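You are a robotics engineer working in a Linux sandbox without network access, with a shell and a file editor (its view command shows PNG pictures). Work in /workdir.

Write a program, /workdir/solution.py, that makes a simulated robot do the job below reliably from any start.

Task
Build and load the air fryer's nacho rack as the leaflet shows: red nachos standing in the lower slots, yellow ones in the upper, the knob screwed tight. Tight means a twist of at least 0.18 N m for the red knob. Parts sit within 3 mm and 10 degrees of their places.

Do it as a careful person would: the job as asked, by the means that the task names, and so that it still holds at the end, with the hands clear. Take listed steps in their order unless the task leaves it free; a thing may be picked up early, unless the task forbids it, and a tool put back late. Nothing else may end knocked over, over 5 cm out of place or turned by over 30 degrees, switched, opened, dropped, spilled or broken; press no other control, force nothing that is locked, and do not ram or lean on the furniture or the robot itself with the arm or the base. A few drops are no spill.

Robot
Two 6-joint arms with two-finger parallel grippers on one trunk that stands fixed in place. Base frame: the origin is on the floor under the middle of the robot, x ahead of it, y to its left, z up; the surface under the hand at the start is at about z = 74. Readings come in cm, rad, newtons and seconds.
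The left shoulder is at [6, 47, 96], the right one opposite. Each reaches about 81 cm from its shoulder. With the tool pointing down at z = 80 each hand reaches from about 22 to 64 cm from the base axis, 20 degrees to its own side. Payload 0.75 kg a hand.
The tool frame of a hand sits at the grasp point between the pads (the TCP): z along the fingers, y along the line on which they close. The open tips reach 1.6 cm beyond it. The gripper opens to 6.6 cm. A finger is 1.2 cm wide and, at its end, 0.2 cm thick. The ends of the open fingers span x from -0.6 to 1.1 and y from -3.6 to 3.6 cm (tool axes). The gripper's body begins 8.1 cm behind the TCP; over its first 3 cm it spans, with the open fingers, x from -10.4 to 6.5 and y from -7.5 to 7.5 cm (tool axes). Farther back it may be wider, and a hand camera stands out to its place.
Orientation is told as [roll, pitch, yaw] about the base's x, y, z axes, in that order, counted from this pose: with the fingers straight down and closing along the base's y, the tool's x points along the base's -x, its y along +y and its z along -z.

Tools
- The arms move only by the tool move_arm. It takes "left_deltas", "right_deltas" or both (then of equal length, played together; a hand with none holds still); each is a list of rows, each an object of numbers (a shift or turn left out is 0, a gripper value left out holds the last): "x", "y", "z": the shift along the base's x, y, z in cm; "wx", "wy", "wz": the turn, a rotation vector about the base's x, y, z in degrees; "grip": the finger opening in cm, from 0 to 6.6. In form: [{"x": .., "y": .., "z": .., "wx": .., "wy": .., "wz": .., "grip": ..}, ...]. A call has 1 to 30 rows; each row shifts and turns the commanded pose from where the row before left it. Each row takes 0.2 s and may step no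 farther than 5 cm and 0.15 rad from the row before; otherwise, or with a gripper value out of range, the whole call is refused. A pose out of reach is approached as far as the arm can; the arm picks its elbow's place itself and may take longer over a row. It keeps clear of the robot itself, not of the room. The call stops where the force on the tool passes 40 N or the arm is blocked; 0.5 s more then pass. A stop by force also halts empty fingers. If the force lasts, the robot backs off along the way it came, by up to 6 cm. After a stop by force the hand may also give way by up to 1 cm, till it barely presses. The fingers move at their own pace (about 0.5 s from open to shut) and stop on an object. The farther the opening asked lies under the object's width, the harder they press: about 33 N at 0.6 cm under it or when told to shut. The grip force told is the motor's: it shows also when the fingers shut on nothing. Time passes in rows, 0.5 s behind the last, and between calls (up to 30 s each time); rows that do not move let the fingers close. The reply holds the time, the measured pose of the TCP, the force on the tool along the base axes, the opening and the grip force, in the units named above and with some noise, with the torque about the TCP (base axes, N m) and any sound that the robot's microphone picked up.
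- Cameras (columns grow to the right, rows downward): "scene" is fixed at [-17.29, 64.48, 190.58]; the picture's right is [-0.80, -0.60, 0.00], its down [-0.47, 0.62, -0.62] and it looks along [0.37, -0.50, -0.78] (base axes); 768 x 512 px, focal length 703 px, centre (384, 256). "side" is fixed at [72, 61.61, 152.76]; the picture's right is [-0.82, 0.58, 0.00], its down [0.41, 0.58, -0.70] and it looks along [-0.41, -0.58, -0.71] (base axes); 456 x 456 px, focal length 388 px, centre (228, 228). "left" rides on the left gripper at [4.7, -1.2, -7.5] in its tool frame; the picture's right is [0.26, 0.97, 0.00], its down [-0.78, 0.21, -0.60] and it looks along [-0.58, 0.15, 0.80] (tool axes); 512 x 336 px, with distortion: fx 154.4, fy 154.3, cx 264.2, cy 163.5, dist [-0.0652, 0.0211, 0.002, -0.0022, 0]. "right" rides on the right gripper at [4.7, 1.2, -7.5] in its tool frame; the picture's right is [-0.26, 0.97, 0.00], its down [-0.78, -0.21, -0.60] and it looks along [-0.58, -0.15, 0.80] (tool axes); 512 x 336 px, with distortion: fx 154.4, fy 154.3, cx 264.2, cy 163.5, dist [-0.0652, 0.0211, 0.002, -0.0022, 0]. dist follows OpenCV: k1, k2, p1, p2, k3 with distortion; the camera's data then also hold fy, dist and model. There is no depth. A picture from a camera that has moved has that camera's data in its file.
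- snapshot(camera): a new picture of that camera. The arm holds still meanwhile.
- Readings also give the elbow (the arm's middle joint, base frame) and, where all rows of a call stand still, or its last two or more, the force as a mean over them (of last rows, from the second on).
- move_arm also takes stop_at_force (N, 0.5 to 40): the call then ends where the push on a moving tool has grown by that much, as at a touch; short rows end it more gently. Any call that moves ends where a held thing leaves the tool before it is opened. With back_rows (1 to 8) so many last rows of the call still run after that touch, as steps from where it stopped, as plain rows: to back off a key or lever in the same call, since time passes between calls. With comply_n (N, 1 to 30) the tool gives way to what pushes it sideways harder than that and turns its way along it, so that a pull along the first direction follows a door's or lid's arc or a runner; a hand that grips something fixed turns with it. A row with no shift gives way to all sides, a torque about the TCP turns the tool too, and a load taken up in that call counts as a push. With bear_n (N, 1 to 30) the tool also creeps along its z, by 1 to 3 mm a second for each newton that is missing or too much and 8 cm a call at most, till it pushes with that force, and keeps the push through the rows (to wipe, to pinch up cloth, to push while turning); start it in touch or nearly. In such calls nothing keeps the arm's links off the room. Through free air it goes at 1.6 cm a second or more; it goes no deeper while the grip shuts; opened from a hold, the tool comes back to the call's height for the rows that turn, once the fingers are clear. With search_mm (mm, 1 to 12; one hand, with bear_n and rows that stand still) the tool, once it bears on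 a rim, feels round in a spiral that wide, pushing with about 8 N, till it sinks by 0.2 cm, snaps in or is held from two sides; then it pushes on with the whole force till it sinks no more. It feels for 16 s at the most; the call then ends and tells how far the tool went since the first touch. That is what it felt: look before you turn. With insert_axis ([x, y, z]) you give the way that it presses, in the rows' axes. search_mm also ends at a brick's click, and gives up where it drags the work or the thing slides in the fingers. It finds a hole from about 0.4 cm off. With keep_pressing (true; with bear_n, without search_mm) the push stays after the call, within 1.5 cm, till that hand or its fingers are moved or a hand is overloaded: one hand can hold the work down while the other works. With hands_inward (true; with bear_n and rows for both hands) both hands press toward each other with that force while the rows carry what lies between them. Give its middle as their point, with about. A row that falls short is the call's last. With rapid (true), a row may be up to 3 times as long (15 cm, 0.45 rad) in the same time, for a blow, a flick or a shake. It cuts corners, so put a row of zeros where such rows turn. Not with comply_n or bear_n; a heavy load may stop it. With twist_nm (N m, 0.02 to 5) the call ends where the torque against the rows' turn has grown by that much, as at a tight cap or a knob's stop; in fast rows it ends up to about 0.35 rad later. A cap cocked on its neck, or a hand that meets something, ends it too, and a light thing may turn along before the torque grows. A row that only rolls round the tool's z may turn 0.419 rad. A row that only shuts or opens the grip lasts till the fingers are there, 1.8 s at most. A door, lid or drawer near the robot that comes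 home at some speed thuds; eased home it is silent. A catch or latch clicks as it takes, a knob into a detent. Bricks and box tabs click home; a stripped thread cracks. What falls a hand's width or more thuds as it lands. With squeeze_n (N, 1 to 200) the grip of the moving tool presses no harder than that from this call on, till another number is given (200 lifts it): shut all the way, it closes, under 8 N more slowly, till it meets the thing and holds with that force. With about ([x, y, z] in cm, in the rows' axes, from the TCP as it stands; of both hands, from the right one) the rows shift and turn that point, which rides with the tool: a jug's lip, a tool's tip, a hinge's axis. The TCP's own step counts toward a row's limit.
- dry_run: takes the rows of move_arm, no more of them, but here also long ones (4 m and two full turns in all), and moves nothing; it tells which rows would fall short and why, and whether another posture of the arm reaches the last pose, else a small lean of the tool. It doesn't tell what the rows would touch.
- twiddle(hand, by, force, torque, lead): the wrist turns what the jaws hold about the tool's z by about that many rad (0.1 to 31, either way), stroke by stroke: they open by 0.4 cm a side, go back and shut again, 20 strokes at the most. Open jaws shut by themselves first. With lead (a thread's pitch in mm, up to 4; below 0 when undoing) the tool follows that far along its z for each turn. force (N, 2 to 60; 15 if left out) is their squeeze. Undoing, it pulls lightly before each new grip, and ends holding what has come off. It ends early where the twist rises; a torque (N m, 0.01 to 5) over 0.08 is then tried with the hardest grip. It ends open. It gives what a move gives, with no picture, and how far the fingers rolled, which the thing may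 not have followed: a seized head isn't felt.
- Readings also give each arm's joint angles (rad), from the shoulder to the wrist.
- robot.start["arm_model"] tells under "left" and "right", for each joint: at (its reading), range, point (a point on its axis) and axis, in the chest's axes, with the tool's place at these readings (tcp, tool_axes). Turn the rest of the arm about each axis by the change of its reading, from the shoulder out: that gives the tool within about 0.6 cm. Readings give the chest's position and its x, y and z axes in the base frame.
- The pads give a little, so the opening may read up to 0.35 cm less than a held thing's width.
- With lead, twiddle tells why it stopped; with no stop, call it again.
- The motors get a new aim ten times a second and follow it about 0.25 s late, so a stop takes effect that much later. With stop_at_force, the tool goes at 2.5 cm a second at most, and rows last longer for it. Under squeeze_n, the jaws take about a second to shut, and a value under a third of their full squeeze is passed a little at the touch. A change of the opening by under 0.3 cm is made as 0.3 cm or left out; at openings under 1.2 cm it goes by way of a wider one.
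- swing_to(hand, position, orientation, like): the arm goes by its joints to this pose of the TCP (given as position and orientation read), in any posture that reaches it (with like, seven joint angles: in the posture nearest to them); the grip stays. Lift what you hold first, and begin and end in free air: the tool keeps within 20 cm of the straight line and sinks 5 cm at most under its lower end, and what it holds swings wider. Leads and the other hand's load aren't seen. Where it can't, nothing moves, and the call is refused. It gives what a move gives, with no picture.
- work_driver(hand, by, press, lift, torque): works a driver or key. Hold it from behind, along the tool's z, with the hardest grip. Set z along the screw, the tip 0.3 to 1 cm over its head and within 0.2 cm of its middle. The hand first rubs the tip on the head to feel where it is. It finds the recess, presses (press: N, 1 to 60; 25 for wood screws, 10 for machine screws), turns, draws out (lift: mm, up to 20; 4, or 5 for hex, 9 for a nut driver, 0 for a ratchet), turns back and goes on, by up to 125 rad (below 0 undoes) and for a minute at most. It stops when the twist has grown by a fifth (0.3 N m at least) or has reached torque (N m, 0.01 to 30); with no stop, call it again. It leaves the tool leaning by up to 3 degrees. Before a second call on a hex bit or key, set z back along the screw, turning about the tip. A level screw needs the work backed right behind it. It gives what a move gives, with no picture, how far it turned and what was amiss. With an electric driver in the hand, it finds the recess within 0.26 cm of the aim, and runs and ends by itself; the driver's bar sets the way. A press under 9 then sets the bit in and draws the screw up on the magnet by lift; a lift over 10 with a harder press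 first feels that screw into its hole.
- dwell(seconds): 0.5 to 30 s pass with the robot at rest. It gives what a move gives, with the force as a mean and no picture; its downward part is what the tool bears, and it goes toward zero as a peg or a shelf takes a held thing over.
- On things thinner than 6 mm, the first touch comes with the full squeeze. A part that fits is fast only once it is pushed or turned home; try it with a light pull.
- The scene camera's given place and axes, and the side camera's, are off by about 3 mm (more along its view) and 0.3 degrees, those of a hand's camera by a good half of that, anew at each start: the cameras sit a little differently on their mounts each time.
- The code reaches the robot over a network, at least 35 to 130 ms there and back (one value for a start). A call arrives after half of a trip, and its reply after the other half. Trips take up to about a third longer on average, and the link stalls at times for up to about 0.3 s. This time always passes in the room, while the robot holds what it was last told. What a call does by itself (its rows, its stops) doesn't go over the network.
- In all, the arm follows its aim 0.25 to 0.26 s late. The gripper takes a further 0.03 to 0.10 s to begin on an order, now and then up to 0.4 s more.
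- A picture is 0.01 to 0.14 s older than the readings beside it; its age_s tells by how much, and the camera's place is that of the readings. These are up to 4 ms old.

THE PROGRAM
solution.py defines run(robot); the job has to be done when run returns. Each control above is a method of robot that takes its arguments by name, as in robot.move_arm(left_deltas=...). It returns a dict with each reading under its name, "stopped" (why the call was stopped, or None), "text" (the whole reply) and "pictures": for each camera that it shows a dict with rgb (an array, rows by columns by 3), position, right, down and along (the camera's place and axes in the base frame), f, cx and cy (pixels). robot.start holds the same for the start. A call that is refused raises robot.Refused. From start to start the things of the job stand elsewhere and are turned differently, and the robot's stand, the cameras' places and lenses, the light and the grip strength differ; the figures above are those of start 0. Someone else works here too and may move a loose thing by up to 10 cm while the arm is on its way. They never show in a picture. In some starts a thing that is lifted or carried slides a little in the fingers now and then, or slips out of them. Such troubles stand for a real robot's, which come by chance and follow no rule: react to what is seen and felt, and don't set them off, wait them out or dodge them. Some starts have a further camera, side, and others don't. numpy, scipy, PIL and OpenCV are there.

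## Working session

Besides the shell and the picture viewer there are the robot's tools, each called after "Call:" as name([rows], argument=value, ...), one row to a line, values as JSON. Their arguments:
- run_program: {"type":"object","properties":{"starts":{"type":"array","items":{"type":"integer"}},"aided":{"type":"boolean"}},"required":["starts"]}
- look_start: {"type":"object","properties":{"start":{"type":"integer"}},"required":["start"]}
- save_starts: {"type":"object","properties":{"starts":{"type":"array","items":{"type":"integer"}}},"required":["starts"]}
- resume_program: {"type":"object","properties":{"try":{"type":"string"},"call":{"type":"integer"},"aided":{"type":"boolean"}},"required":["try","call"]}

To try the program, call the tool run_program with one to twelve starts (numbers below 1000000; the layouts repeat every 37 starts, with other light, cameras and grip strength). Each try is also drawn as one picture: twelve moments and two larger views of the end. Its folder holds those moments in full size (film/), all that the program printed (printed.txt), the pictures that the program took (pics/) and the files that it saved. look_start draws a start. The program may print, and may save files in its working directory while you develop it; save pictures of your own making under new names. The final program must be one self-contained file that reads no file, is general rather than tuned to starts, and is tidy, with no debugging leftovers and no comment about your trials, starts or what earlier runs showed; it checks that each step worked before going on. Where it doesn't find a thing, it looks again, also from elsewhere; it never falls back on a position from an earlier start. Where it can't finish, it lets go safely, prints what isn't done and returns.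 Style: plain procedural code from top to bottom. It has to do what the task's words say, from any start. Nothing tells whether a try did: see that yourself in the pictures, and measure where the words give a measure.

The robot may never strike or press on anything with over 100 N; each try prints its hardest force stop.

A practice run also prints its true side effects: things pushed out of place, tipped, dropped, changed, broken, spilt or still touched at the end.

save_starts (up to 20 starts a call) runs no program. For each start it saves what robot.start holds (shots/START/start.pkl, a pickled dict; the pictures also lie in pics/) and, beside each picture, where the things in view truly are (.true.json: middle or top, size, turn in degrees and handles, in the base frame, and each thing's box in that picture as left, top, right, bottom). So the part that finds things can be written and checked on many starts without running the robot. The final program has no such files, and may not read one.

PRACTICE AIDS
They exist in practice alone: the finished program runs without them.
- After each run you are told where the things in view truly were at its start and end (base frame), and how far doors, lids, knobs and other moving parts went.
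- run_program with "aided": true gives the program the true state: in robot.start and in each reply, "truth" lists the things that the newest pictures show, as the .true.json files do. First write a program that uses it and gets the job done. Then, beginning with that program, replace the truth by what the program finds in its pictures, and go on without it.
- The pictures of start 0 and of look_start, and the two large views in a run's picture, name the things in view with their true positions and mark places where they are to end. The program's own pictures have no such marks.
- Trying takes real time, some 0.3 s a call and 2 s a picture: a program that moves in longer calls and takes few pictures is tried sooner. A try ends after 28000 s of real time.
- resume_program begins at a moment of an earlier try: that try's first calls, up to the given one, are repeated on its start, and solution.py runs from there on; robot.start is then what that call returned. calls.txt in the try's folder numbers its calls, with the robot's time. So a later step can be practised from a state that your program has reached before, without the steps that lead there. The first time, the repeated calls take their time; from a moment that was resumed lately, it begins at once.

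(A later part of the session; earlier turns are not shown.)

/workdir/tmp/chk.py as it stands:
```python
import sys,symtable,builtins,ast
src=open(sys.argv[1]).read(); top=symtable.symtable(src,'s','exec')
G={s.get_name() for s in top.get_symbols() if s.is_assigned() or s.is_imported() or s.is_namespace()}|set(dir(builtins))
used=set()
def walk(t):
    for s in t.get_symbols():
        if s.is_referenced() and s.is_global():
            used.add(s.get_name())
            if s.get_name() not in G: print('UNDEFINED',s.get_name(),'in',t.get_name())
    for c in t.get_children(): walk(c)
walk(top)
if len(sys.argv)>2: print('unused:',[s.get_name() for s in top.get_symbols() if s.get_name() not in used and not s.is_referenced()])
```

```bash
cd /workdir && ls && wc -l src/*.py && cat mk.sh
```

```text
dev_base.py
mk.sh
pics
runs
shots
solution.py
src
start0
tmp
  304 src/a_arm.py
  256 src/b_see.py
   37 src/c_cal.py
  324 src/d_find.py
   67 src/dev.py
  329 src/e_hand.py
  236 src/f_stack.py
  357 src/g_nacho.py
   53 src/h_run.py
 1963 total
#!/bin/bash
# usage: mk.sh experiment.py  (dev build)  |  mk.sh  (final build)
cd /workdir
if [ -n "$1" ]; then cat src/[a-z]_*.py | sed 's/^def run(robot)/def real_run(robot)/' | cat - src/dev.py "$@" > solution.py
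else cat src/[a-z]_*.py | grep -v '#DEV' > solution.py; fi
python3 tmp/chk.py solution.py
```

```bash
cd /workdir && cat src/a_arm.py src/e_hand.py
```

```text
from itertools import product
from types import SimpleNamespace

import cv2
import numpy as np
from scipy.ndimage import gaussian_filter, map_coordinates
from scipy.optimize import least_squares
from scipy.spatial.transform import Rotation

# Lengths are in cm, angles in rad, poses are 4 x 4 matrices in the base frame.
DEG = np.pi / 180
UPPER_ARM, FOREARM, HAND = 30.585, 30.0, 19.98
REACH = 58.0
WIDE = 6.6
GENTLE, FIRM = 3, 200
DOWN = np.diag([-1.0, 1.0, -1.0, 1.0])

job = SimpleNamespace()


class Unfinished(Exception):
    """The job cannot go on."""


class Dropped(Unfinished):
    """A held thing has left the fingers."""


def need(condition, message):
    if not condition:
        raise Unfinished(message)


# ---------------------------------------------------------------- geometry

def shift(x=0.0, y=0.0, z=0.0):
    pose = np.eye(4)
    pose[:3, 3] = x, y, z
    return pose


def turn(x=0.0, y=0.0, z=0.0):
    pose = np.eye(4)
    pose[:3, :3] = cv2.Rodrigues(np.array([x, y, z], float))[0]
    return pose


def placed(x, y, z, yaw=0.0):
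    return shift(x, y, z) @ turn(z=yaw)


def nudge(six):
    return shift(*six[:3]) @ turn(*six[3:])


def turn_of(pose):
    return Rotation.from_matrix(pose[:3, :3]).as_rotvec()


def gap(a, b):
    """Shift and turn from pose a to pose b, along the base's axes."""
    return np.r_[b[:3, 3] - a[:3, 3], turn_of(b @ inv(a))]


def inv(pose):
    return np.linalg.inv(pose)


def apply(pose, points):
    return np.asarray(points, float) @ pose[:3, :3].T + pose[:3, 3]


def yaw_of(pose):
    return np.arctan2(-pose[0, 1], pose[1, 1])


def wrap(angle, period=2 * np.pi):
    return (angle + period / 2) % period - period / 2


def apart(a, b):
    return np.hypot(a[0] - b[0], a[1] - b[1])


def bearing(a, b):
    return np.arctan2(b[1] - a[1], b[0] - a[0])


def heading(angle):
    return np.array([np.cos(angle), np.sin(angle), 0.0])


def tool_at(point, yaw, lean=0.0):
    """Fingers down at the point, the camera looking along yaw, the tips leaning that way."""
    return placed(*point, yaw) @ turn(y=-lean) @ DOWN


# ---------------------------------------------------------------- the arms

def forward(arm, q):
    return (shift(*arm.shoulder) @ turn(z=q[0]) @ turn(y=q[1]) @ shift(z=UPPER_ARM) @ turn(y=q[2])
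            @ shift(z=FOREARM) @ turn(z=q[3]) @ turn(y=q[4]) @ turn(z=q[5]) @ shift(z=HAND))


def wrist(arm, pose):
    return pose[:3, 3] - HAND * pose[:3, 2] - arm.shoulder


def inverse(arm, pose):
    w = wrist(arm, pose)
    waist = np.arctan2(w[1], w[0])
    elbow = np.arccos(np.clip((w @ w - UPPER_ARM ** 2 - FOREARM ** 2) / (2 * UPPER_ARM * FOREARM), -1, 0.96))
    lift = np.arctan2(np.hypot(w[0], w[1]), w[2]) - np.arctan2(FOREARM * np.sin(elbow),
                                                              UPPER_ARM + FOREARM * np.cos(elbow))
    m = (turn(z=waist) @ turn(y=lift + elbow)).T[:3, :3] @ pose[:3, :3]
    return np.array([waist, lift, elbow, np.arctan2(m[1, 2], m[0, 2]), np.arccos(m[2, 2]),
                     np.arctan2(m[2, 1], -m[2, 0])])


def reaches(arm, pose, reach=REACH):
    return np.linalg.norm(wrist(arm, pose)) <= reach


def read_pose(arm, reply):
    pose = shift(*reply[arm.side + "_position"])
    pose[:3, :3] = Rotation.from_euler("xyz", reply[arm.side + "_orientation"]).as_matrix()
    return pose @ DOWN


def take(reply):
    for arm in job.arms:
        arm.q = inverse(arm, read_pose(arm, reply))
        arm.opening = reply[arm.side + "_opening"]
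        arm.force = np.array(reply[arm.side + "_contact_force"], float)
        arm.twist = -np.dot(reply[arm.side + "_wrist_torque"], where(arm)[:3, 2])
    return reply


def where(arm):
    """The true pose of the tool: the readings, corrected by the calibration."""
    return forward(arm, arm.q + arm.offsets)


def aim(arm, q, play):
    """The command that holds the joints at q; each joint trails it by its band of friction."""
    stretch = UPPER_ARM * np.sin(q[1]) + FOREARM * np.sin(q[1] + q[2])
    band = np.array([2.3, 4.5 + 0.31 * stretch, 6.0, 3.2, 3.6, 2.2])
    sag = np.array([0, -0.31 * stretch, 0, 0, 0, 0])
    return forward(arm, q + (play * band + sag) / 1000)


def send(arm, steps, **options):
    """Shift and turn the commanded pose, one step in each row. Returns why the arm stopped, if it did."""
    for first in range(0, len(steps), 30):
        rows = []
        for step in steps[first:first + 30]:
            rows.append(dict(zip(("x", "y", "z", "wx", "wy", "wz"), np.r_[step[:3], step[3:] / DEG].tolist())))
            arm.command = turn(*step[3:]) @ arm.command
        reply = take(job.robot.move_arm(**{arm.side + "_deltas": rows}, **options))
        if reply["stopped"]:
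            print('STOPPED', DEV.n, reply['stopped'][:150], arm.q[2]) #DEV
            arm.play, arm.command = np.zeros(6), turn(*turn_of(read_pose(arm, reply)))
        if arm.holding and (arm.opening < 0.4 * arm.holding or "left the tool" in (reply["stopped"] or "")):
            print('DROPPED', DEV.n, arm.holding, where(arm)[:3, 3]) #DEV
            arm.holding = 0.0
            raise Dropped("a part slipped out of the fingers")
        if reply["stopped"]:
            return reply["stopped"]
    return None


def drive(arm, poses, rest=0, **options):
    """Lead the tool through true poses, one for each row. Returns why it stopped, if it did."""
    q, play, rows = arm.q, arm.play, []
    for pose in poses:
        goal = inverse(arm, pose) - arm.offsets
        after = np.clip(play + (goal - q) / 0.0008, -1, 1)
        if goal[4] < 0.25 or abs(goal[3]) > 1.9 or abs(goal[5]) > 3.0 or goal[2] < 0.33: print('POSTURE', DEV.n, goal / DEG) #DEV
        step = gap(aim(arm, q, play), aim(arm, goal, after))
        parts = int(max(np.linalg.norm(step[:3]) / 4.9, np.linalg.norm(step[3:]) / 0.145)) + 1
        rows += [step / parts] * parts
        q, play = goal, after
    rows += [np.zeros(6)] * rest
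    before = arm.q, arm.play #DEV
    arm.play = play
    stopped = send(arm, rows, **options)
    if not stopped: DEV.drives.append((DEV.n, arm.side, *before, q, play, arm.q, len(poses), rest)) #DEV
    return stopped


def roll(arm, angle, count, rest=0, **options):
    """Turn the hand about its own axis in so many rows, with all other joints at rest."""
    return send(arm, [np.r_[0, 0, 0, arm.command[:3, 2] * angle / count]] * count + [np.zeros(6)] * rest, **options)


def bear(arm, level):
    """Press down from the shoulder alone. At level 1 the arm is about to sink; each level more adds some 4 N."""
    before, arm.play = arm.play, np.r_[arm.play[0], level, arm.play[2:]]
    send(arm, [gap(aim(arm, arm.q, before), aim(arm, arm.q, arm.play))])


def line(arm, start, end, speed):
    """Poses along a straight line, easing in and out; the wrist neither flips nor rolls through its stop."""
    ends = []
    for pose in (start, end):
        facing = bearing(arm.shoulder, pose[:3, 3])
        yaw = facing + wrap(yaw_of(pose) - facing)
        ends.append(np.r_[pose[:3, 3], yaw, turn_of(turn(z=-yaw) @ pose @ DOWN)])
    change = ends[1] - ends[0]
    length = max(np.linalg.norm(change[:3]), 22 * np.linalg.norm(change[3:]))
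    count = int(length / (0.2 * speed) * 1.3) + 1
    t = np.arange(1, count + 1) / count
    poses = []
    for v in ends[0] + np.outer(t - 0.1 * np.sin(2 * np.pi * t), change):
        for share in np.linspace(1, 0, 21):
            pose = placed(*v[:4]) @ turn(*share * v[4:]) @ DOWN
            q = inverse(arm, pose)
            if q[4] > 0.28 and abs(q[3]) < 1.95:
                break
        poses.append(pose)
    return poses


def glide(arm, *stops, speed=16.0, **options):
    poses = [where(arm)]
    for stop in stops:
        poses += line(arm, poses[-1], stop, speed)
    return drive(arm, poses[1:], **options)


def without_reversing(arm, pose):
    """The pose nearest to the given one that needs no raising of the shoulder, whose friction would spoil the aim."""
    goal, shoulder = inverse(arm, pose), arm.q[1] + arm.offsets[1]
    if goal[1] >= shoulder:
        return pose
    others = least_squares(lambda x: gap(pose, forward(arm, np.insert(x, 1, shoulder))) * (1, 1, 1, 6, 6, 6),
                           np.delete(goal, 1)).x
    return forward(arm, np.insert(others, 1, shoulder))


def lower(arm, pose, step=0.4, force=np.inf):
    """Go straight down to the pose in short, corrected steps. Returns how far above it something held the tool.

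    The tool counts as held once its steps fall short by 0.6 cm in all, or at once if it also feels that force.
    """
    held, left, spare = 0.0, where(arm)[2, 3] - pose[2, 3], 2
    for _ in range(50):
        aside = apart(where(arm)[:3, 3], pose[:3, 3])
        spare -= left < 0.08
        if held > 0.6 or (held > 0 and arm.force[2] > force) or (left < 0.08 and (aside < 0.1 or spare < 0)):
            break
        ask = min(step if aside < 0.08 + 0.1 * left else 0.2, left)
        if drive(arm, [without_reversing(arm, shift(z=left - max(ask, 0)) @ pose)]):
            break
        gone = left - (where(arm)[2, 3] - pose[2, 3])
        left -= gone
        held = held + ask - gone if gone < 0.4 * ask else 0.0
        if VERBOSE: print('  lower', DEV.n, round(ask, 2), err(arm, pose), arm.force, arm.opening) #DEV
    return where(arm)[2, 3] - pose[2, 3]


def ease(arm):
    """Take back the part of the command that only presses on what lies under the tool."""
    for _ in range(3):
        if arm.force[2] > 8:
            send(arm, [np.r_[0, 0, (arm.force[2] - 5) / 10, 0, 0, 0]])


def wiggle(arm, radius, twist):
    """Stir the fingers' ends round from the wrist, turning them to and fro, so that a held part finds its way in."""
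    start, t = where(arm), np.arange(1, 25) / 24
    size = np.sin(np.pi * t) * radius / HAND
    return drive(arm, [shift(*start[:3, 3]) @ turn(z=twist * np.sin(2 * np.pi * u)) @ shift(*-start[:3, 3]) @ start
                       @ shift(z=-HAND) @ turn(a * np.cos(8 * np.pi * u), a * np.sin(8 * np.pi * u)) @ shift(z=HAND)
                       for u, a in zip(t, size)])


def open_to(arm, opening):
    arm.holding = 0.0
    if abs(arm.opening - opening) > 0.15:
        take(job.robot.move_arm(**{arm.side + "_deltas": [{"grip": float(opening)}]}))


def squeeze(arm, force, opening=0.0):
    take(job.robot.move_arm(**{arm.side + "_deltas": [{"grip": opening}]}, squeeze_n=force))


def shut_on(arm, width, force=FIRM):
    """Shut the fingers, slowly at first so that nothing is jolted. Returns whether they hold a thing of that width."""
    for level in sorted({GENTLE, force}):
        squeeze(arm, level)
    arm.holding = arm.opening if max(width - 0.45, 0.05) < arm.opening < width + 0.3 else 0.0
    return arm.holding > 0


def new_arm(side, start):
    shoulder = np.add(start["chest position"], start["arm_model"][side]["point"][1])
    arm = SimpleNamespace(side=side, shoulder=shoulder, offsets=np.zeros(6), play=np.zeros(6), holding=0.0,
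                          command=DOWN, tint=table_tint(start["pictures"][side]))
    arm.mount = inv(read_pose(arm, start)) @ camera_pose(start["pictures"][side])
    arm.lens = arm.mount
    return arm


# ---------------------------------------------------------------- gripping and carrying

PINCH = 1.0
HOUSING = np.r_[[(x, y, -8.1) for x in np.linspace(-10.4, 6.5, 12) for y in np.linspace(-7.5, 7.5, 9)],
                [(x, y, z) for x, z in ((6.5, -6.2), (5.2, -6.6), (4.0, -7.0)) for y in (-3, -1.5, 0, 1.5, 3)]]


def pinch_at(point, yaw, lean):
    """The tool's pose that has the point between the fingers' ends."""
    return tool_at(point, yaw, lean) @ shift(z=-PINCH)


def comfortable(arm, pose, reach=REACH):
    q = inverse(arm, pose)
    return reaches(arm, pose, reach) and 0.33 < q[4] < 2.1 and abs(q[3]) < 1.85 and abs(q[5]) < 2.9


def at_cells(field, points):
    """The values that a map of the table has under the points."""
    cells = np.rint((points - job.floor.points[0, 0]) / CELL).astype(int).clip(0, len(field) - 1)
    return field[cells[..., 0], cells[..., 1]]


def awkwardness(arm, pose, opening, without):
    """What counts against a grip: a wrist turned far round, and a hand near the table or the things on it."""
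    fingers = np.concatenate([(FINGER + (0, opening / 2, 0)) * (1, side, 1) for side in (-1, 1)])
    points = apply(pose, np.r_[fingers, HOUSING])
    post, trunk = (*job.pan.pose[:2, 3], 0.3 if job.top == TIP else 1.4, job.table + job.top), (0, 0, 18.0, 81.5)
    things = np.array(obstacles(without) + [post, trunk])
    beside = np.linalg.norm(points[:, None, :2] - things[:, :2], axis=2) - things[:, 2]
    foreign = at_cells(job.floor.room, points) + 0.3 * (points[:, 2] - job.table)
    clearance = min(np.maximum(beside, points[:, None, 2] - things[:, 3]).min(), foreign.min(),
                    points[len(fingers):, 2].min() - job.table)
    return 2 * abs(wrap(yaw_of(pose) - bearing(arm.shoulder, pose[:3, 3]))) + 25 * max(0.0, 1.1 - clearance)


def grip_costs(arm, part, foot, lean, yaws, rise):
    """For each yaw, how awkward it is to hold the part with its foot at a place and to raise it from there."""
    poses = [pinch_at(np.add(foot, (0, 0, part.pinch)), yaw, lean) for yaw in yaws]
    without = [part, job.pan] if foot[2] > job.table + 0.5 else [part]
    return np.array([awkwardness(arm, pose, part.width + 2, without)
                     if comfortable(arm, pose, part.reach) and comfortable(arm, shift(z=rise) @ pose, part.reach)
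                     else np.inf for pose in poses])


def plan_grip(arm, part, foot, rise, twist=None, step=10, most=90):
    """The cheapest way to take a part and set it down with its foot at a place: cost, grip here, grip there.

    twist, if given, is the turn that the part must get, up to quarter turns. The grips tried lie step degrees
    apart and lean by most degrees at most. The pan is best slid unturned, and its square post held by the flats.
    """
    yaws, best = yaw_of(part.pose) + np.arange(0, 360, step) * DEG, (np.inf, None, None)
    for lean in np.arange(0, min(part.lean, most) + 1, 2) * DEG:
        if lean / DEG > best[0]:
            break
        costs = (grip_costs(arm, part, part.pose[:3, 3], lean, yaws, min(rise, 4))[:, None]
                 + grip_costs(arm, part, foot, lean, yaws + (twist or 0.0), rise) + lean / DEG)
        if twist is not None:
            costs[abs(wrap(yaws[:, None] - yaws, 90 * DEG)) > DEG] = np.inf
        if part is job.pan:
            costs += 30 * abs(wrap(yaws[:, None] - yaws)) + 25 * (part.width < 1) * np.sin(2 * (yaws - yaws[0])) ** 2
        i, j = np.unravel_index(costs.argmin(), costs.shape)
        if costs[i, j] < best[0]:
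            best = (costs[i, j], pinch_at(part.pose[:3, 3] + (0, 0, part.pinch), yaws[i], lean),
                    pinch_at(np.add(foot, (0, 0, part.pinch)), yaws[j] + (twist or 0.0), lean))
    return best


def look_closely(arm, part, grasp):
    """Look at a part from just above its grip. Returns whether it is still there."""
    open_to(arm, part.width + 2)
    travel(arm, grasp @ shift(z=-3.2), rest=1)
    view = look(arm)
    if not see_again(job.tier if part is job.pan and job.tier else part, view):
        return False
    if part is job.pan and not job.tier:
        see_post(view)
    if part.name == "rack":
        square_up(view, part)
    return True


def close_in(arm, grasp, width, force=FIRM):
    """Go down to a grip from just above it, and shut the fingers. Returns whether they hold a thing of that width."""
    glide(arm, shift(z=1.1) @ grasp, speed=8.0)
    lower(arm, grasp, 0.6)
    if shut_on(arm, width, force):
        if VERBOSE: print('  took', arm.opening, err(arm, grasp)) #DEV
        return True
    print('MISSED', DEV.n, width, arm.opening, err(arm, grasp)) #DEV
    let_go(arm, width)
    return False


def in_fingers(arm, pose):
    """The pose, in the tool's frame, of a thing that was at a pose and has been gripped about its middle."""
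    held = inv(where(arm)) @ pose
    held[1, 3] = 0.0
    return held


def take_part(arm, part, grasp, force=FIRM):
    """Grip a part that the hand is above. Returns its pose in the hand, or None."""
    grasp = shift(*part.pose[:3, 3] + (0, 0, part.pinch) - apply(grasp, (0, 0, PINCH))) @ grasp
    return in_fingers(arm, part.pose) if close_in(arm, grasp, part.width, force) else None


def let_go(arm, width):
    """Open the fingers and draw them back."""
    open_to(arm, min(max(width, arm.opening) + 1.2, WIDE))
    glide(arm, shift(z=2) @ where(arm) @ shift(z=-2.0), speed=10.0, rest=1)


def set_down(arm, part, held, *ends):
    """Put a held part on the table, at the first of the tool's poses that it gets down to, and let go."""
    for end in ends:
        travel(arm, shift(z=1.5) @ end, speed=12.0)
        if lower(arm, shift(z=-0.05) @ end, 0.6) < 1.0:
            break
    ease(arm)
    pose = where(arm) @ held
    part.pose = placed(*pose[:2, 3], job.table, yaw_of(pose))
    let_go(arm, part.width)


def carry(arm, part, spot):
    """Move a small part to a free spot on the table."""
    for _ in range(4):
        locate(arm, part)
        cost, grasp, end = plan_grip(arm, part, spot, 5.0)
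        need(cost < np.inf, "the %s is out of reach" % part.name)
        print('carry', part.name, arm.side, round(cost, 1), six(grasp @ DOWN), six(end @ DOWN)) #DEV
        held = take_part(arm, part, grasp) if look_closely(arm, part, grasp) else None
        if held is None:
            continue
        try:
            set_down(arm, part, held, end, where(arm))
        except Dropped:
            recover(arm, part)
        if apart(part.pose[:3, 3], spot) < 3:
            return
    raise Unfinished("the %s could not be moved" % part.name)


# ---------------------------------------------------------------- fallen parts

def whole(part):
    """The bodies of a small part, with the knob's shank that hides under its head while it stands."""
    return part.bodies + [tube(1.0, 0, 1.75, 16)] * (part is job.knob)


def on_table(part, pose):
    """The shift up or down that brings a small part's lowest point onto the table."""
    return shift(z=job.table - apply(pose, np.concatenate(whole(part)))[:, 2].min())


def see_posture(arm, part, middle):
    """Look at a spot from two sides. Returns the pose of the part that stands or lies there, or None."""
    views, fits = [], []
    for aside in (-50, 50):
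        travel(arm, vantage(arm, middle, 17, bearing(arm.shoulder, middle) + aside * DEG, 25 * DEG), rest=1)
        views.append(look(arm))
    paint, tilts = (wood_paint, (0, 80, 180)) if part is job.knob else (black_paint, (0, 90))
    for tilt in tilts:
        for yaw in np.arange(0, 360 if tilt % 180 else 45, 22.5):
            pose = placed(*middle, yaw * DEG) @ turn(y=tilt * DEG) @ shift(z=-part.height / 2)
            spread = abs(pose[:3, :3].T) @ np.array([(1, 0.08), (1, 0.08), (0.1, 0.3)])
            fits.append(fit(views, paint, whole(part), on_table(part, pose) @ pose, spread.T.ravel(), (10, 6, 3, 2, 1.5)))
    pose, _, count = max(fits, key=lambda found: found[2])
    print('posture', DEV.n, [(round(np.arccos(f[0][2, 2]) / DEG), f[2]) for f in fits], apply(pose, (0, 0, part.height / 2)), [(t['centre'], t['tilt']) for t in truth(part.name)]) #DEV
    return pose if count > 32 else None


def find_fallen(arm, part):
    """Look for a small part round its last place, in whichever posture it may rest."""
    last, gaps = part.pose[:3, 3], np.minimum(free_cells(0, [part])[1] + 1, job.floor.edge)
    for distance, within in ((22, 12), (36, 25), (None, 45)):
        if distance is None:
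            views = look_over(arm, last)
        else:
            travel(arm, vantage(arm, last, distance), rest=1)
            views = [look(arm)]
        places = find_discs(views, part.colours + [GREY], part.radius, job.table + 1.5, last, within)
        for middle in [middle for middle in places if at_cells(gaps, middle) > 0.3][:3]:
            pose = see_posture(arm, part, middle)
            if pose is not None:
                return pose
    raise Unfinished("the %s fell and was not found" % part.name)


def plan_tumble(arm, part, spot):
    """The best way to take a fallen part and set it down at a spot, turned toward upright: cost, grip here, grip there."""
    belly, best = apply(part.pose, (0, 0, part.height - 0.9)), (np.inf, None, None)
    belly[2] = max(belly[2], job.table + 1.2)
    for yaw, lean in product(yaw_of(part.pose) + np.arange(0, 360, 45) * DEG, np.arange(-45, 51, 5) * DEG):
        grasp = pinch_at(belly, yaw, lean)
        if abs(grasp[:3, 1] @ part.pose[:3, 2]) > 0.3 or not comfortable(arm, grasp):
            continue
        for side, over in product((-90, 90), (-90, -75, 0, 75, 90)):
            end = pinch_at(spot, bearing(arm.shoulder, spot) + side * DEG, lean + over * DEG)
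            rest = end @ inv(grasp) @ part.pose
            end = on_table(part, rest) @ end
            cost = sum(awkwardness(arm, pose, part.width + 2, [part]) + 5 * (1 + pose[2, 2]) for pose in (grasp, end))
            cost += 0.5 * np.arccos(np.clip(rest[2, 2], -1, 1)) / DEG
            if cost < best[0] and comfortable(arm, end):
                best = cost, grasp, end
    return best


def recover(arm, part):
    """Find a part that has slipped from the hand; stand a small one up again if it has fallen over."""
    part.pose = shift(*where(arm)[:2, 3], job.table)
    open_to(arm, part.width + 2)
    if part.radius > 2:
        return
    for _ in range(7):
        part.pose = find_fallen(arm, part)
        if part.pose[2, 2] > 0.9:
            part.pose = placed(*part.pose[:2, 3], job.table, yaw_of(part.pose))
            return
        if nearer_arm(part.pose) is not arm:
            arm = nearer_arm(part.pose)
            continue
        cost, grasp, end = plan_tumble(arm, part, side_spot(arm, part, [job.pan.pose[:3, 3]]))
        need(cost < np.inf, "the %s fell out of reach" % part.name)
        print('tumble', DEV.n, round(cost, 1), six(grasp @ DOWN), six(end @ DOWN)) #DEV
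        open_to(arm, part.width + 2)
        travel(arm, grasp @ shift(z=-3.2), rest=1)
        if close_in(arm, grasp, part.width):
            try:
                set_down(arm, part, in_fingers(arm, part.pose), end, where(arm))
            except Dropped:
                part.pose = shift(*where(arm)[:2, 3], job.table)
    raise Unfinished("the %s could not be stood up again" % part.name)


# ---------------------------------------------------------------- making room

def free_cells(radius, without):
    """The table's cells, and at each the gap that a disc there leaves to the other things."""
    points = job.floor.points
    gaps = [apart(points.T, thing).T - thing[2] for thing in obstacles(without)]
    return points, np.min(gaps + [job.floor.room], 0) - radius


def small_parts():
    return [part for part in job.loose if part.radius < 2]


def pan_route(main, most):
    """Straight legs along which the pan slides to within a distance of the main arm, and as near the other as may be."""
    points, gaps = free_cells(job.pan.radius, [job.pan] + small_parts())
    gaps = np.minimum(gaps, job.floor.edge - 5.7)
    cost = 0.3 * np.maximum(11 - job.floor.edge, 0) + 1.4 * np.maximum(8.5 - job.floor.edge, 0)
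    cost += 0.6 * np.maximum(3 - gaps, 0)
    for arm in job.arms:
        distance = apart(points.T, arm.shoulder).T
        for limit, weight in ((most, 3), (most + 1, 6)) if arm is main else ((57, 1), (67, 3)):
            cost += weight * np.maximum(distance - limit, 0)
    for part in small_parts():
        cost += 1.5 * (apart(points.T, part.pose[:3, 3]).T < 12)
    route, ends = [job.pan.pose[:3, 3]], points[gaps > 0.8]
    for _ in range(3):
        ways = route[-1] + (ends - route[-1]) * np.linspace(0, 1, 30)[:, None, None]
        open_way = at_cells(gaps, ways).min(0) >= min(0.8, at_cells(gaps, route[-1]) - 0.2)
        gains = np.where(open_way, at_cells(cost, route[-1]) - at_cells(cost, ends), 0) - 0.02 * apart(ends.T, route[-1])
        if len(ends) == 0 or gains.max() < 2.5:
            break
        route.append(ends[gains.argmax()])
    return route


def side_spot(arm, part, way):
    """A free place for a small part, well within the arm's reach and away from the pan's way."""
    points, gaps = free_cells(part.radius, [part])
    distance = apart(points.T, arm.shoulder).T
    cost = (4 * np.maximum(4 - gaps, 0) + 40 * np.maximum(3.5 - job.floor.edge, 0) + 0.4 * np.maximum(9 - job.floor.edge, 0)
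            + 2 * np.maximum(distance - 53, 0) + 2 * np.maximum(28 - distance, 0) + 0.1 * apart(points.T, part.pose[:3, 3]).T
            + 2 * np.maximum(17 - np.min([apart(points.T, point).T for point in way], 0), 0))
    for other in job.arms:
        cost += 100 * (side_of(other) * apply(inv(other.stand.pose), points)[..., 1] > -7)
    return points[np.unravel_index(cost.argmin(), cost.shape)]


def nearer_arm(pose):
    return min(job.arms, key=lambda arm: apart(arm.shoulder, pose[:3, 3]))


def slide_pan(spot):
    """Slide the pan straight to a spot, by its post or the hub of the upper rack: it is too heavy to lift."""
    arm = min(job.arms, key=lambda arm: plan_grip(arm, job.pan, spot, 0.0)[0])
    expected = job.pan.pose[:3, 3]
    locate(arm, job.pan)
    cost, grasp, end = plan_grip(arm, job.pan, spot, 0.0)
    need(cost < np.inf, "the pan is out of reach")
    if apart(expected, job.pan.pose[:3, 3]) > 2 or not look_closely(arm, job.pan, grasp):
        return
    held = take_part(arm, job.pan, grasp)
    if held is not None:
        print('slide', arm.side, six(grasp @ DOWN), six(end @ DOWN)) #DEV
        try:
            glide(arm, shift(z=where(arm)[2, 3] - end[2, 3]) @ end, speed=4.0, rest=1)
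        except Dropped:
            pass
        if VERBOSE: print('  slid', err(arm, end), arm.force, arm.opening) #DEV
        pose = where(arm) @ held
        pose = placed(*pose[:2, 3], job.table, yaw_of(pose))
        if job.tier:
            job.tier.pose = pose @ inv(job.pan.pose) @ job.tier.pose
        job.pan.pose = pose
        let_go(arm, job.pan.width)
        locate(arm, job.pan)


def bring_pan(main, most=54.5):
    """Move the pan to where the arms reach it, and the small parts out of its way."""
    for _ in range(12):
        route = pan_route(main, most)
        print('pan route', np.array(route)[:, :2].round(1).tolist(), np.array([apart(a.shoulder, route[-1]) for a in job.arms]), main.side) #DEV
        if len(route) == 1:
            return
        way = np.concatenate([np.linspace(a, b, 12) for a, b in zip(route, route[1:])])
        for part in small_parts():
            if apart(way[2:].T, part.pose[:3, 3]).min() < 11.5:
                arm = nearer_arm(part.pose)
                carry(arm, part, side_spot(arm, part, way))
        slide_pan(route[1])
```

```bash
cd /workdir && cat src/f_stack.py src/h_run.py
```

```text
# ---------------------------------------------------------------- stacking on the post

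def find_post(arm, by_touch):
    """Find how the square post is turned: as the rack on it, or by touch.

    The jaws come closest when they lie flat on two of the post's sides.
    """
    pan, felt, turns = job.pan, [], np.arange(90) * DEG
    locate(arm, pan)
    for _ in range(12):
        grasp = plan_grip(arm, pan, pan.pose[:3, 3], 0.0, step=90)[1]
        need(grasp is not None, "the pan is out of reach")
        if not felt:
            seen = look_closely(arm, pan, grasp)
            if seen and not by_touch:
                pan.pose = placed(*pan.pose[:3, 3], yaw_of(job.tier.pose))
                return
            if not seen or take_part(arm, pan, grasp) is None:
                locate(arm, pan)
                continue
        else:
            glide(arm, grasp)
            if not shut_on(arm, pan.width):
                felt = []
                let_go(arm, pan.width)
                continue
        felt = felt[-1:] + [(yaw_of(where(arm)), arm.opening)]
        print('feel', round(felt[-1][0] / DEG), arm.opening) #DEV
        middle = apply(where(arm) @ in_fingers(arm, shift(z=pan.pinch) @ pan.pose), (0, 0, 0))
        open_to(arm, pan.width + 2)
        if felt[-1][1] < 0.83:
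            pan.pose = placed(*middle[:2], pan.pose[2, 3], felt[-1][0])
            glide(arm, shift(z=4) @ where(arm))
            if look_closely(arm, pan, grasp):
                return
            felt = []
            continue
        misfit = sum(weight * (0.8 * (abs(np.cos(turns - yaw)) + abs(np.sin(turns - yaw))) - 0.05 - width) ** 2
                     for weight, (yaw, width) in zip((3, 1), felt[::-1]))
        pan.pose = placed(*middle[:2], pan.pose[2, 3], turns[misfit.argmin()])
    raise Unfinished("the pan's post was not found")


def in_hand(arm, part, held):
    """Look at a held part, since it may have slid in the fingers."""
    view = look(arm)
    seen, merit = refit(part, view, view.tool @ held, (0.3, 0.3, 0.3, 0.05, 0.05, part.spin / 3))
    if VERBOSE: print('  in hand', six(inv(view.tool @ held) @ seen)) #DEV
    return held if merit < 0.45 else inv(view.tool) @ seen


def sink(arm, goal, step, slack=0.55):
    """Lower the tool to the goal; where the held part rests on an edge, stir it till it goes on."""
    left = lower(arm, goal, step)
    for radius in (0.12, 0.2, 0.3, 0.4):
        if left < slack:
            break
        print('wiggle', DEV.n, radius, err(arm, goal), arm.force) #DEV
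        wiggle(arm, radius, 0.4 * radius)
        if where(arm)[2, 3] - goal[2, 3] < left - 0.15:
            left = lower(arm, goal, step)
    ease(arm)
    return left < slack


def slide_on(arm, seated, seat):
    """Lower a held part over the post till the tool is at its seated pose. Returns whether it got there."""
    stages = (TIP + 0.15, 0.5), (SHOULDER + 0.15, 0.4), (SHOULDER - 1.0, 0.3), (seat, 0.9)
    return all(sink(arm, shift(z=height - seat) @ seated, step) for height, step in stages)


def try_on_post(arm, part, seat):
    """Take a part and slide it down the post, till its foot is at the given height. Returns whether it got there."""
    locate(arm, part)
    foot, rise = job.pan.pose[:3, 3] + (0, 0, seat), TIP + 1.5 - seat
    grasp = plan_grip(arm, part, foot, rise)[1]
    need(grasp is not None, "the %s is out of reach" % part.name)
    if not look_closely(arm, part, grasp):
        return False
    twist = yaw_of(job.pan.pose) - yaw_of(part.pose) if part.name == "rack" else None
    cost, grasp, end = plan_grip(arm, part, foot, rise, twist)
    print('put', part.name, arm.side, round(cost, 1), six(grasp @ DOWN), six(end @ DOWN)) #DEV
    held = take_part(arm, part, grasp)
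    if held is None:
        return False
    grasp = where(arm)
    travel(arm, shift(z=rise) @ end, rest=1, speed=14.0)
    held = in_hand(arm, part, held)
    yaw = yaw_of(where(arm) @ held)
    if twist is not None:
        yaw += wrap(yaw_of(job.pan.pose) - yaw, 90 * DEG)
    if slide_on(arm, placed(*foot, yaw) @ inv(held), seat):
        part.pose = placed(*foot, yaw)
        let_go(arm, part.width)
        return True
    glide(arm, shift(z=rise) @ end, speed=5.0)
    set_down(arm, part, held, grasp)
    return False


def put_on_post(arm, part):
    """Put a rack or the riser on the post, on top of what is there."""
    seat = job.pan.height if job.tier else BOSS
    for attempt in range(5):
        if part.name == "rack":
            find_post(arm, attempt > 0 or job.tier is None)
        else:
            locate(arm, job.pan)
        try:
            if try_on_post(arm, part, seat):
                break
        except Dropped:
            recover(arm, part)
    else:
        raise Unfinished("the %s did not go on the post" % part.name)
    job.loose = [other for other in job.loose if other is not part]
    part.foot, job.pan.height = seat, seat + part.height
    if part.name == "rack":
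        job.tier = part
        locate(arm, part)
        print('tier', six(part.pose)) #DEV
        need(abs(part.pose[2, 3] - job.table - seat) < 0.55, "the rack is not seated")
    if part is job.riser:
        job.pan.pinch = SHOULDER - 0.25
    elif seat > BOSS:
        job.pan.pinch, job.pan.width = seat + part.pinch, part.width


# ---------------------------------------------------------------- the knob

THREAD, TIGHT, PRESS = 0.55, 0.26, 2.5


def set_knob(arm):
    """Take the knob and set it on the post's threaded tip. Returns its pose in the hand, or None."""
    knob, seat = job.knob, job.pan.height
    locate(arm, job.pan)
    bring_pan(arm)
    foot = job.pan.pose[:3, 3] + (0, 0, seat + THREAD)
    locate(arm, knob)
    cost, grasp, end = plan_grip(arm, knob, foot, 2.0, step=45, most=0)
    print('knob', arm.side, round(cost, 1)) #DEV
    if cost > 20:
        carry(arm, knob, side_spot(arm, knob, [foot]))
        return None
    held = take_part(arm, knob, grasp) if look_closely(arm, knob, grasp) else None
    if held is None:
        return None
    grasp = where(arm)
    travel(arm, shift(z=2.0) @ end, rest=1)
    held = in_hand(arm, knob, held)
    resting = placed(*foot, yaw_of(where(arm) @ held)) @ inv(held)
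    lower(arm, shift(z=TIP + 0.15 - seat - THREAD) @ resting, 0.5)
    if sink(arm, resting, 0.25, 0.4):
        print('knob rests', err(arm, resting)) #DEV
        knob.pose = resting @ held
        return held
    glide(arm, shift(z=2.0) @ end, speed=5.0)
    set_down(arm, knob, held, grasp)
    return None


def regrip_knob(arm):
    """Grip the knob on the post anew, with the wrist turned far back. Returns its pose in the hand, or None."""
    knob = job.knob
    for _ in range(3):
        yaw = bearing(arm.shoulder, knob.pose[:3, 3]) + 125 * DEG
        grasp = pinch_at(apply(knob.pose, (0, 0, knob.pinch)), yaw + wrap(yaw_of(knob.pose) - yaw, 45 * DEG), 0)
        held = take_part(arm, knob, grasp, GENTLE) if look_closely(arm, knob, grasp) else None
        if held is not None:
            return held
        locate(arm, job.pan)
        bring_pan(arm)
        knob.pose = placed(*job.pan.pose[:2, 3], knob.pose[2, 3], yaw_of(knob.pose))
    return None


def tighten(arm, friction):
    """Turn on in small steps. Returns whether the twist has come up to TIGHT."""
    bear(arm, PRESS)
    twists = [0.0, 0.0]
    while len(twists) < 16 and np.mean(twists[-3:]) < TIGHT:
        roll(arm, 1.5 * DEG, 1, rest=3)
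        twists.append(arm.twist - friction)
    print('tighten', np.array(twists[2:]), 'friction', round(friction, 2)) #DEV
    return np.mean(twists[-3:]) >= TIGHT


def turn_knob(arm, held):
    """Screw the knob down stroke by stroke, pressing so that the pan stays. Returns whether it is tight."""
    knob, frictions, tight = job.knob, [], False
    for _ in range(20):
        squeeze(arm, FIRM)
        bear(arm, PRESS)
        roll(arm, 0.1, 1, rest=3)
        frictions.append(arm.twist)
        if roll(arm, 2.55 - arm.q[5], 30, twist_nm=0.12):
            tight = tighten(arm, max(np.median(frictions), 0.03))
        pose = where(arm) @ held
        knob.pose = placed(*pose[:2, 3], knob.pose[2, 3], yaw_of(pose))
        print('stroke', DEV.n, 'q5', round(arm.q[5], 2), six(knob.pose), 'over seat', round(knob.pose[2, 3] - job.pan.pose[2, 3] - job.pan.height, 2), round(frictions[-1], 2), arm.opening, [(t['centre'], t['yaw']) for t in truth('pan')]) #DEV
        bear(arm, 0.7)
        squeeze(arm, GENTLE)
        let_go(arm, knob.width)
        held = None if tight else regrip_knob(arm)
        if held is None:
            return tight
    let_go(arm, knob.width)
    raise Unfinished("the knob does not come tight")


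def screw_knob(arm):
    """Screw the knob on the post, tight."""
    knob = job.knob
    for _ in range(6):
        try:
            held = set_knob(arm)
            if held is None:
                continue
            job.loose = [other for other in job.loose if other is not knob]
            knob.foot, job.top = job.pan.height, job.pan.height + knob.height
            if turn_knob(arm, held):
                break
        except Dropped:
            pass
        knob.foot = 0.0
        recover(arm, knob)
    else:
        raise Unfinished("the knob did not go on the post")
    job.pan.pinch, job.pan.width = knob.foot + knob.pinch, knob.width
    view = locate(arm, job.pan)[-1]
    see_again(knob, view)
    print('knob over seat', knob.pose[2, 3] - job.pan.pose[2, 3] - knob.foot) #DEV
    need(knob.pose[2, 3] - job.pan.pose[2, 3] < knob.foot + 0.4, "the knob is tight but not down on the rack")


# ---------------------------------------------------------------- the job

def withdraw():
    """Let go of whatever is still held, and take both hands away."""
    for arm in job.arms:
        if arm.holding:
            arm.holding = 0.0
            lower(arm, shift(z=job.table + 1.7 - where(arm)[2, 3]) @ where(arm), 0.6, BRITTLE)
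            let_go(arm, arm.opening)
        park(arm)


def run(robot):
    to_do = ["pan", "lower rack", "riser", "red nachos", "upper rack", "knob", "yellow nachos", "stands back in place"]

    def done():
        print("done:", to_do.pop(0))
        mark(str(8 - len(to_do))) #DEV

    begin(robot)
    try:
        survey()
        main = nearer_arm(job.knob.pose)
        other = next(arm for arm in job.arms if arm is not main)
        job.main = main; mark('survey') #DEV
        bring_pan(main)
        done()
        put_on_post(main, main.rack)
        bring_pan(main)
        done()
        put_on_post(nearer_arm(job.riser.pose), job.riser)
        done()
        for arm in job.arms:
            draw_stand(arm)
        centre_tier(main)
        fill_tier(main, "red")
        done()
        if apart(other.shoulder, job.pan.pose[:3, 3]) > 64:
            bring_pan(other, 61.0)
        put_on_post(other, other.rack)
        centre_tier(main)
        done()
        screw_knob(main)
        done()
        fill_tier(main, "yellow")
        done()
        for arm in job.arms:
            return_stand(arm)
        done()
    except (Unfinished, robot.Refused) as trouble:
        print("UNFINISHED", trouble, DEV.n) #DEV
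        print("Not done: %s; %s." % (", ".join(to_do), trouble))
    withdraw()
```

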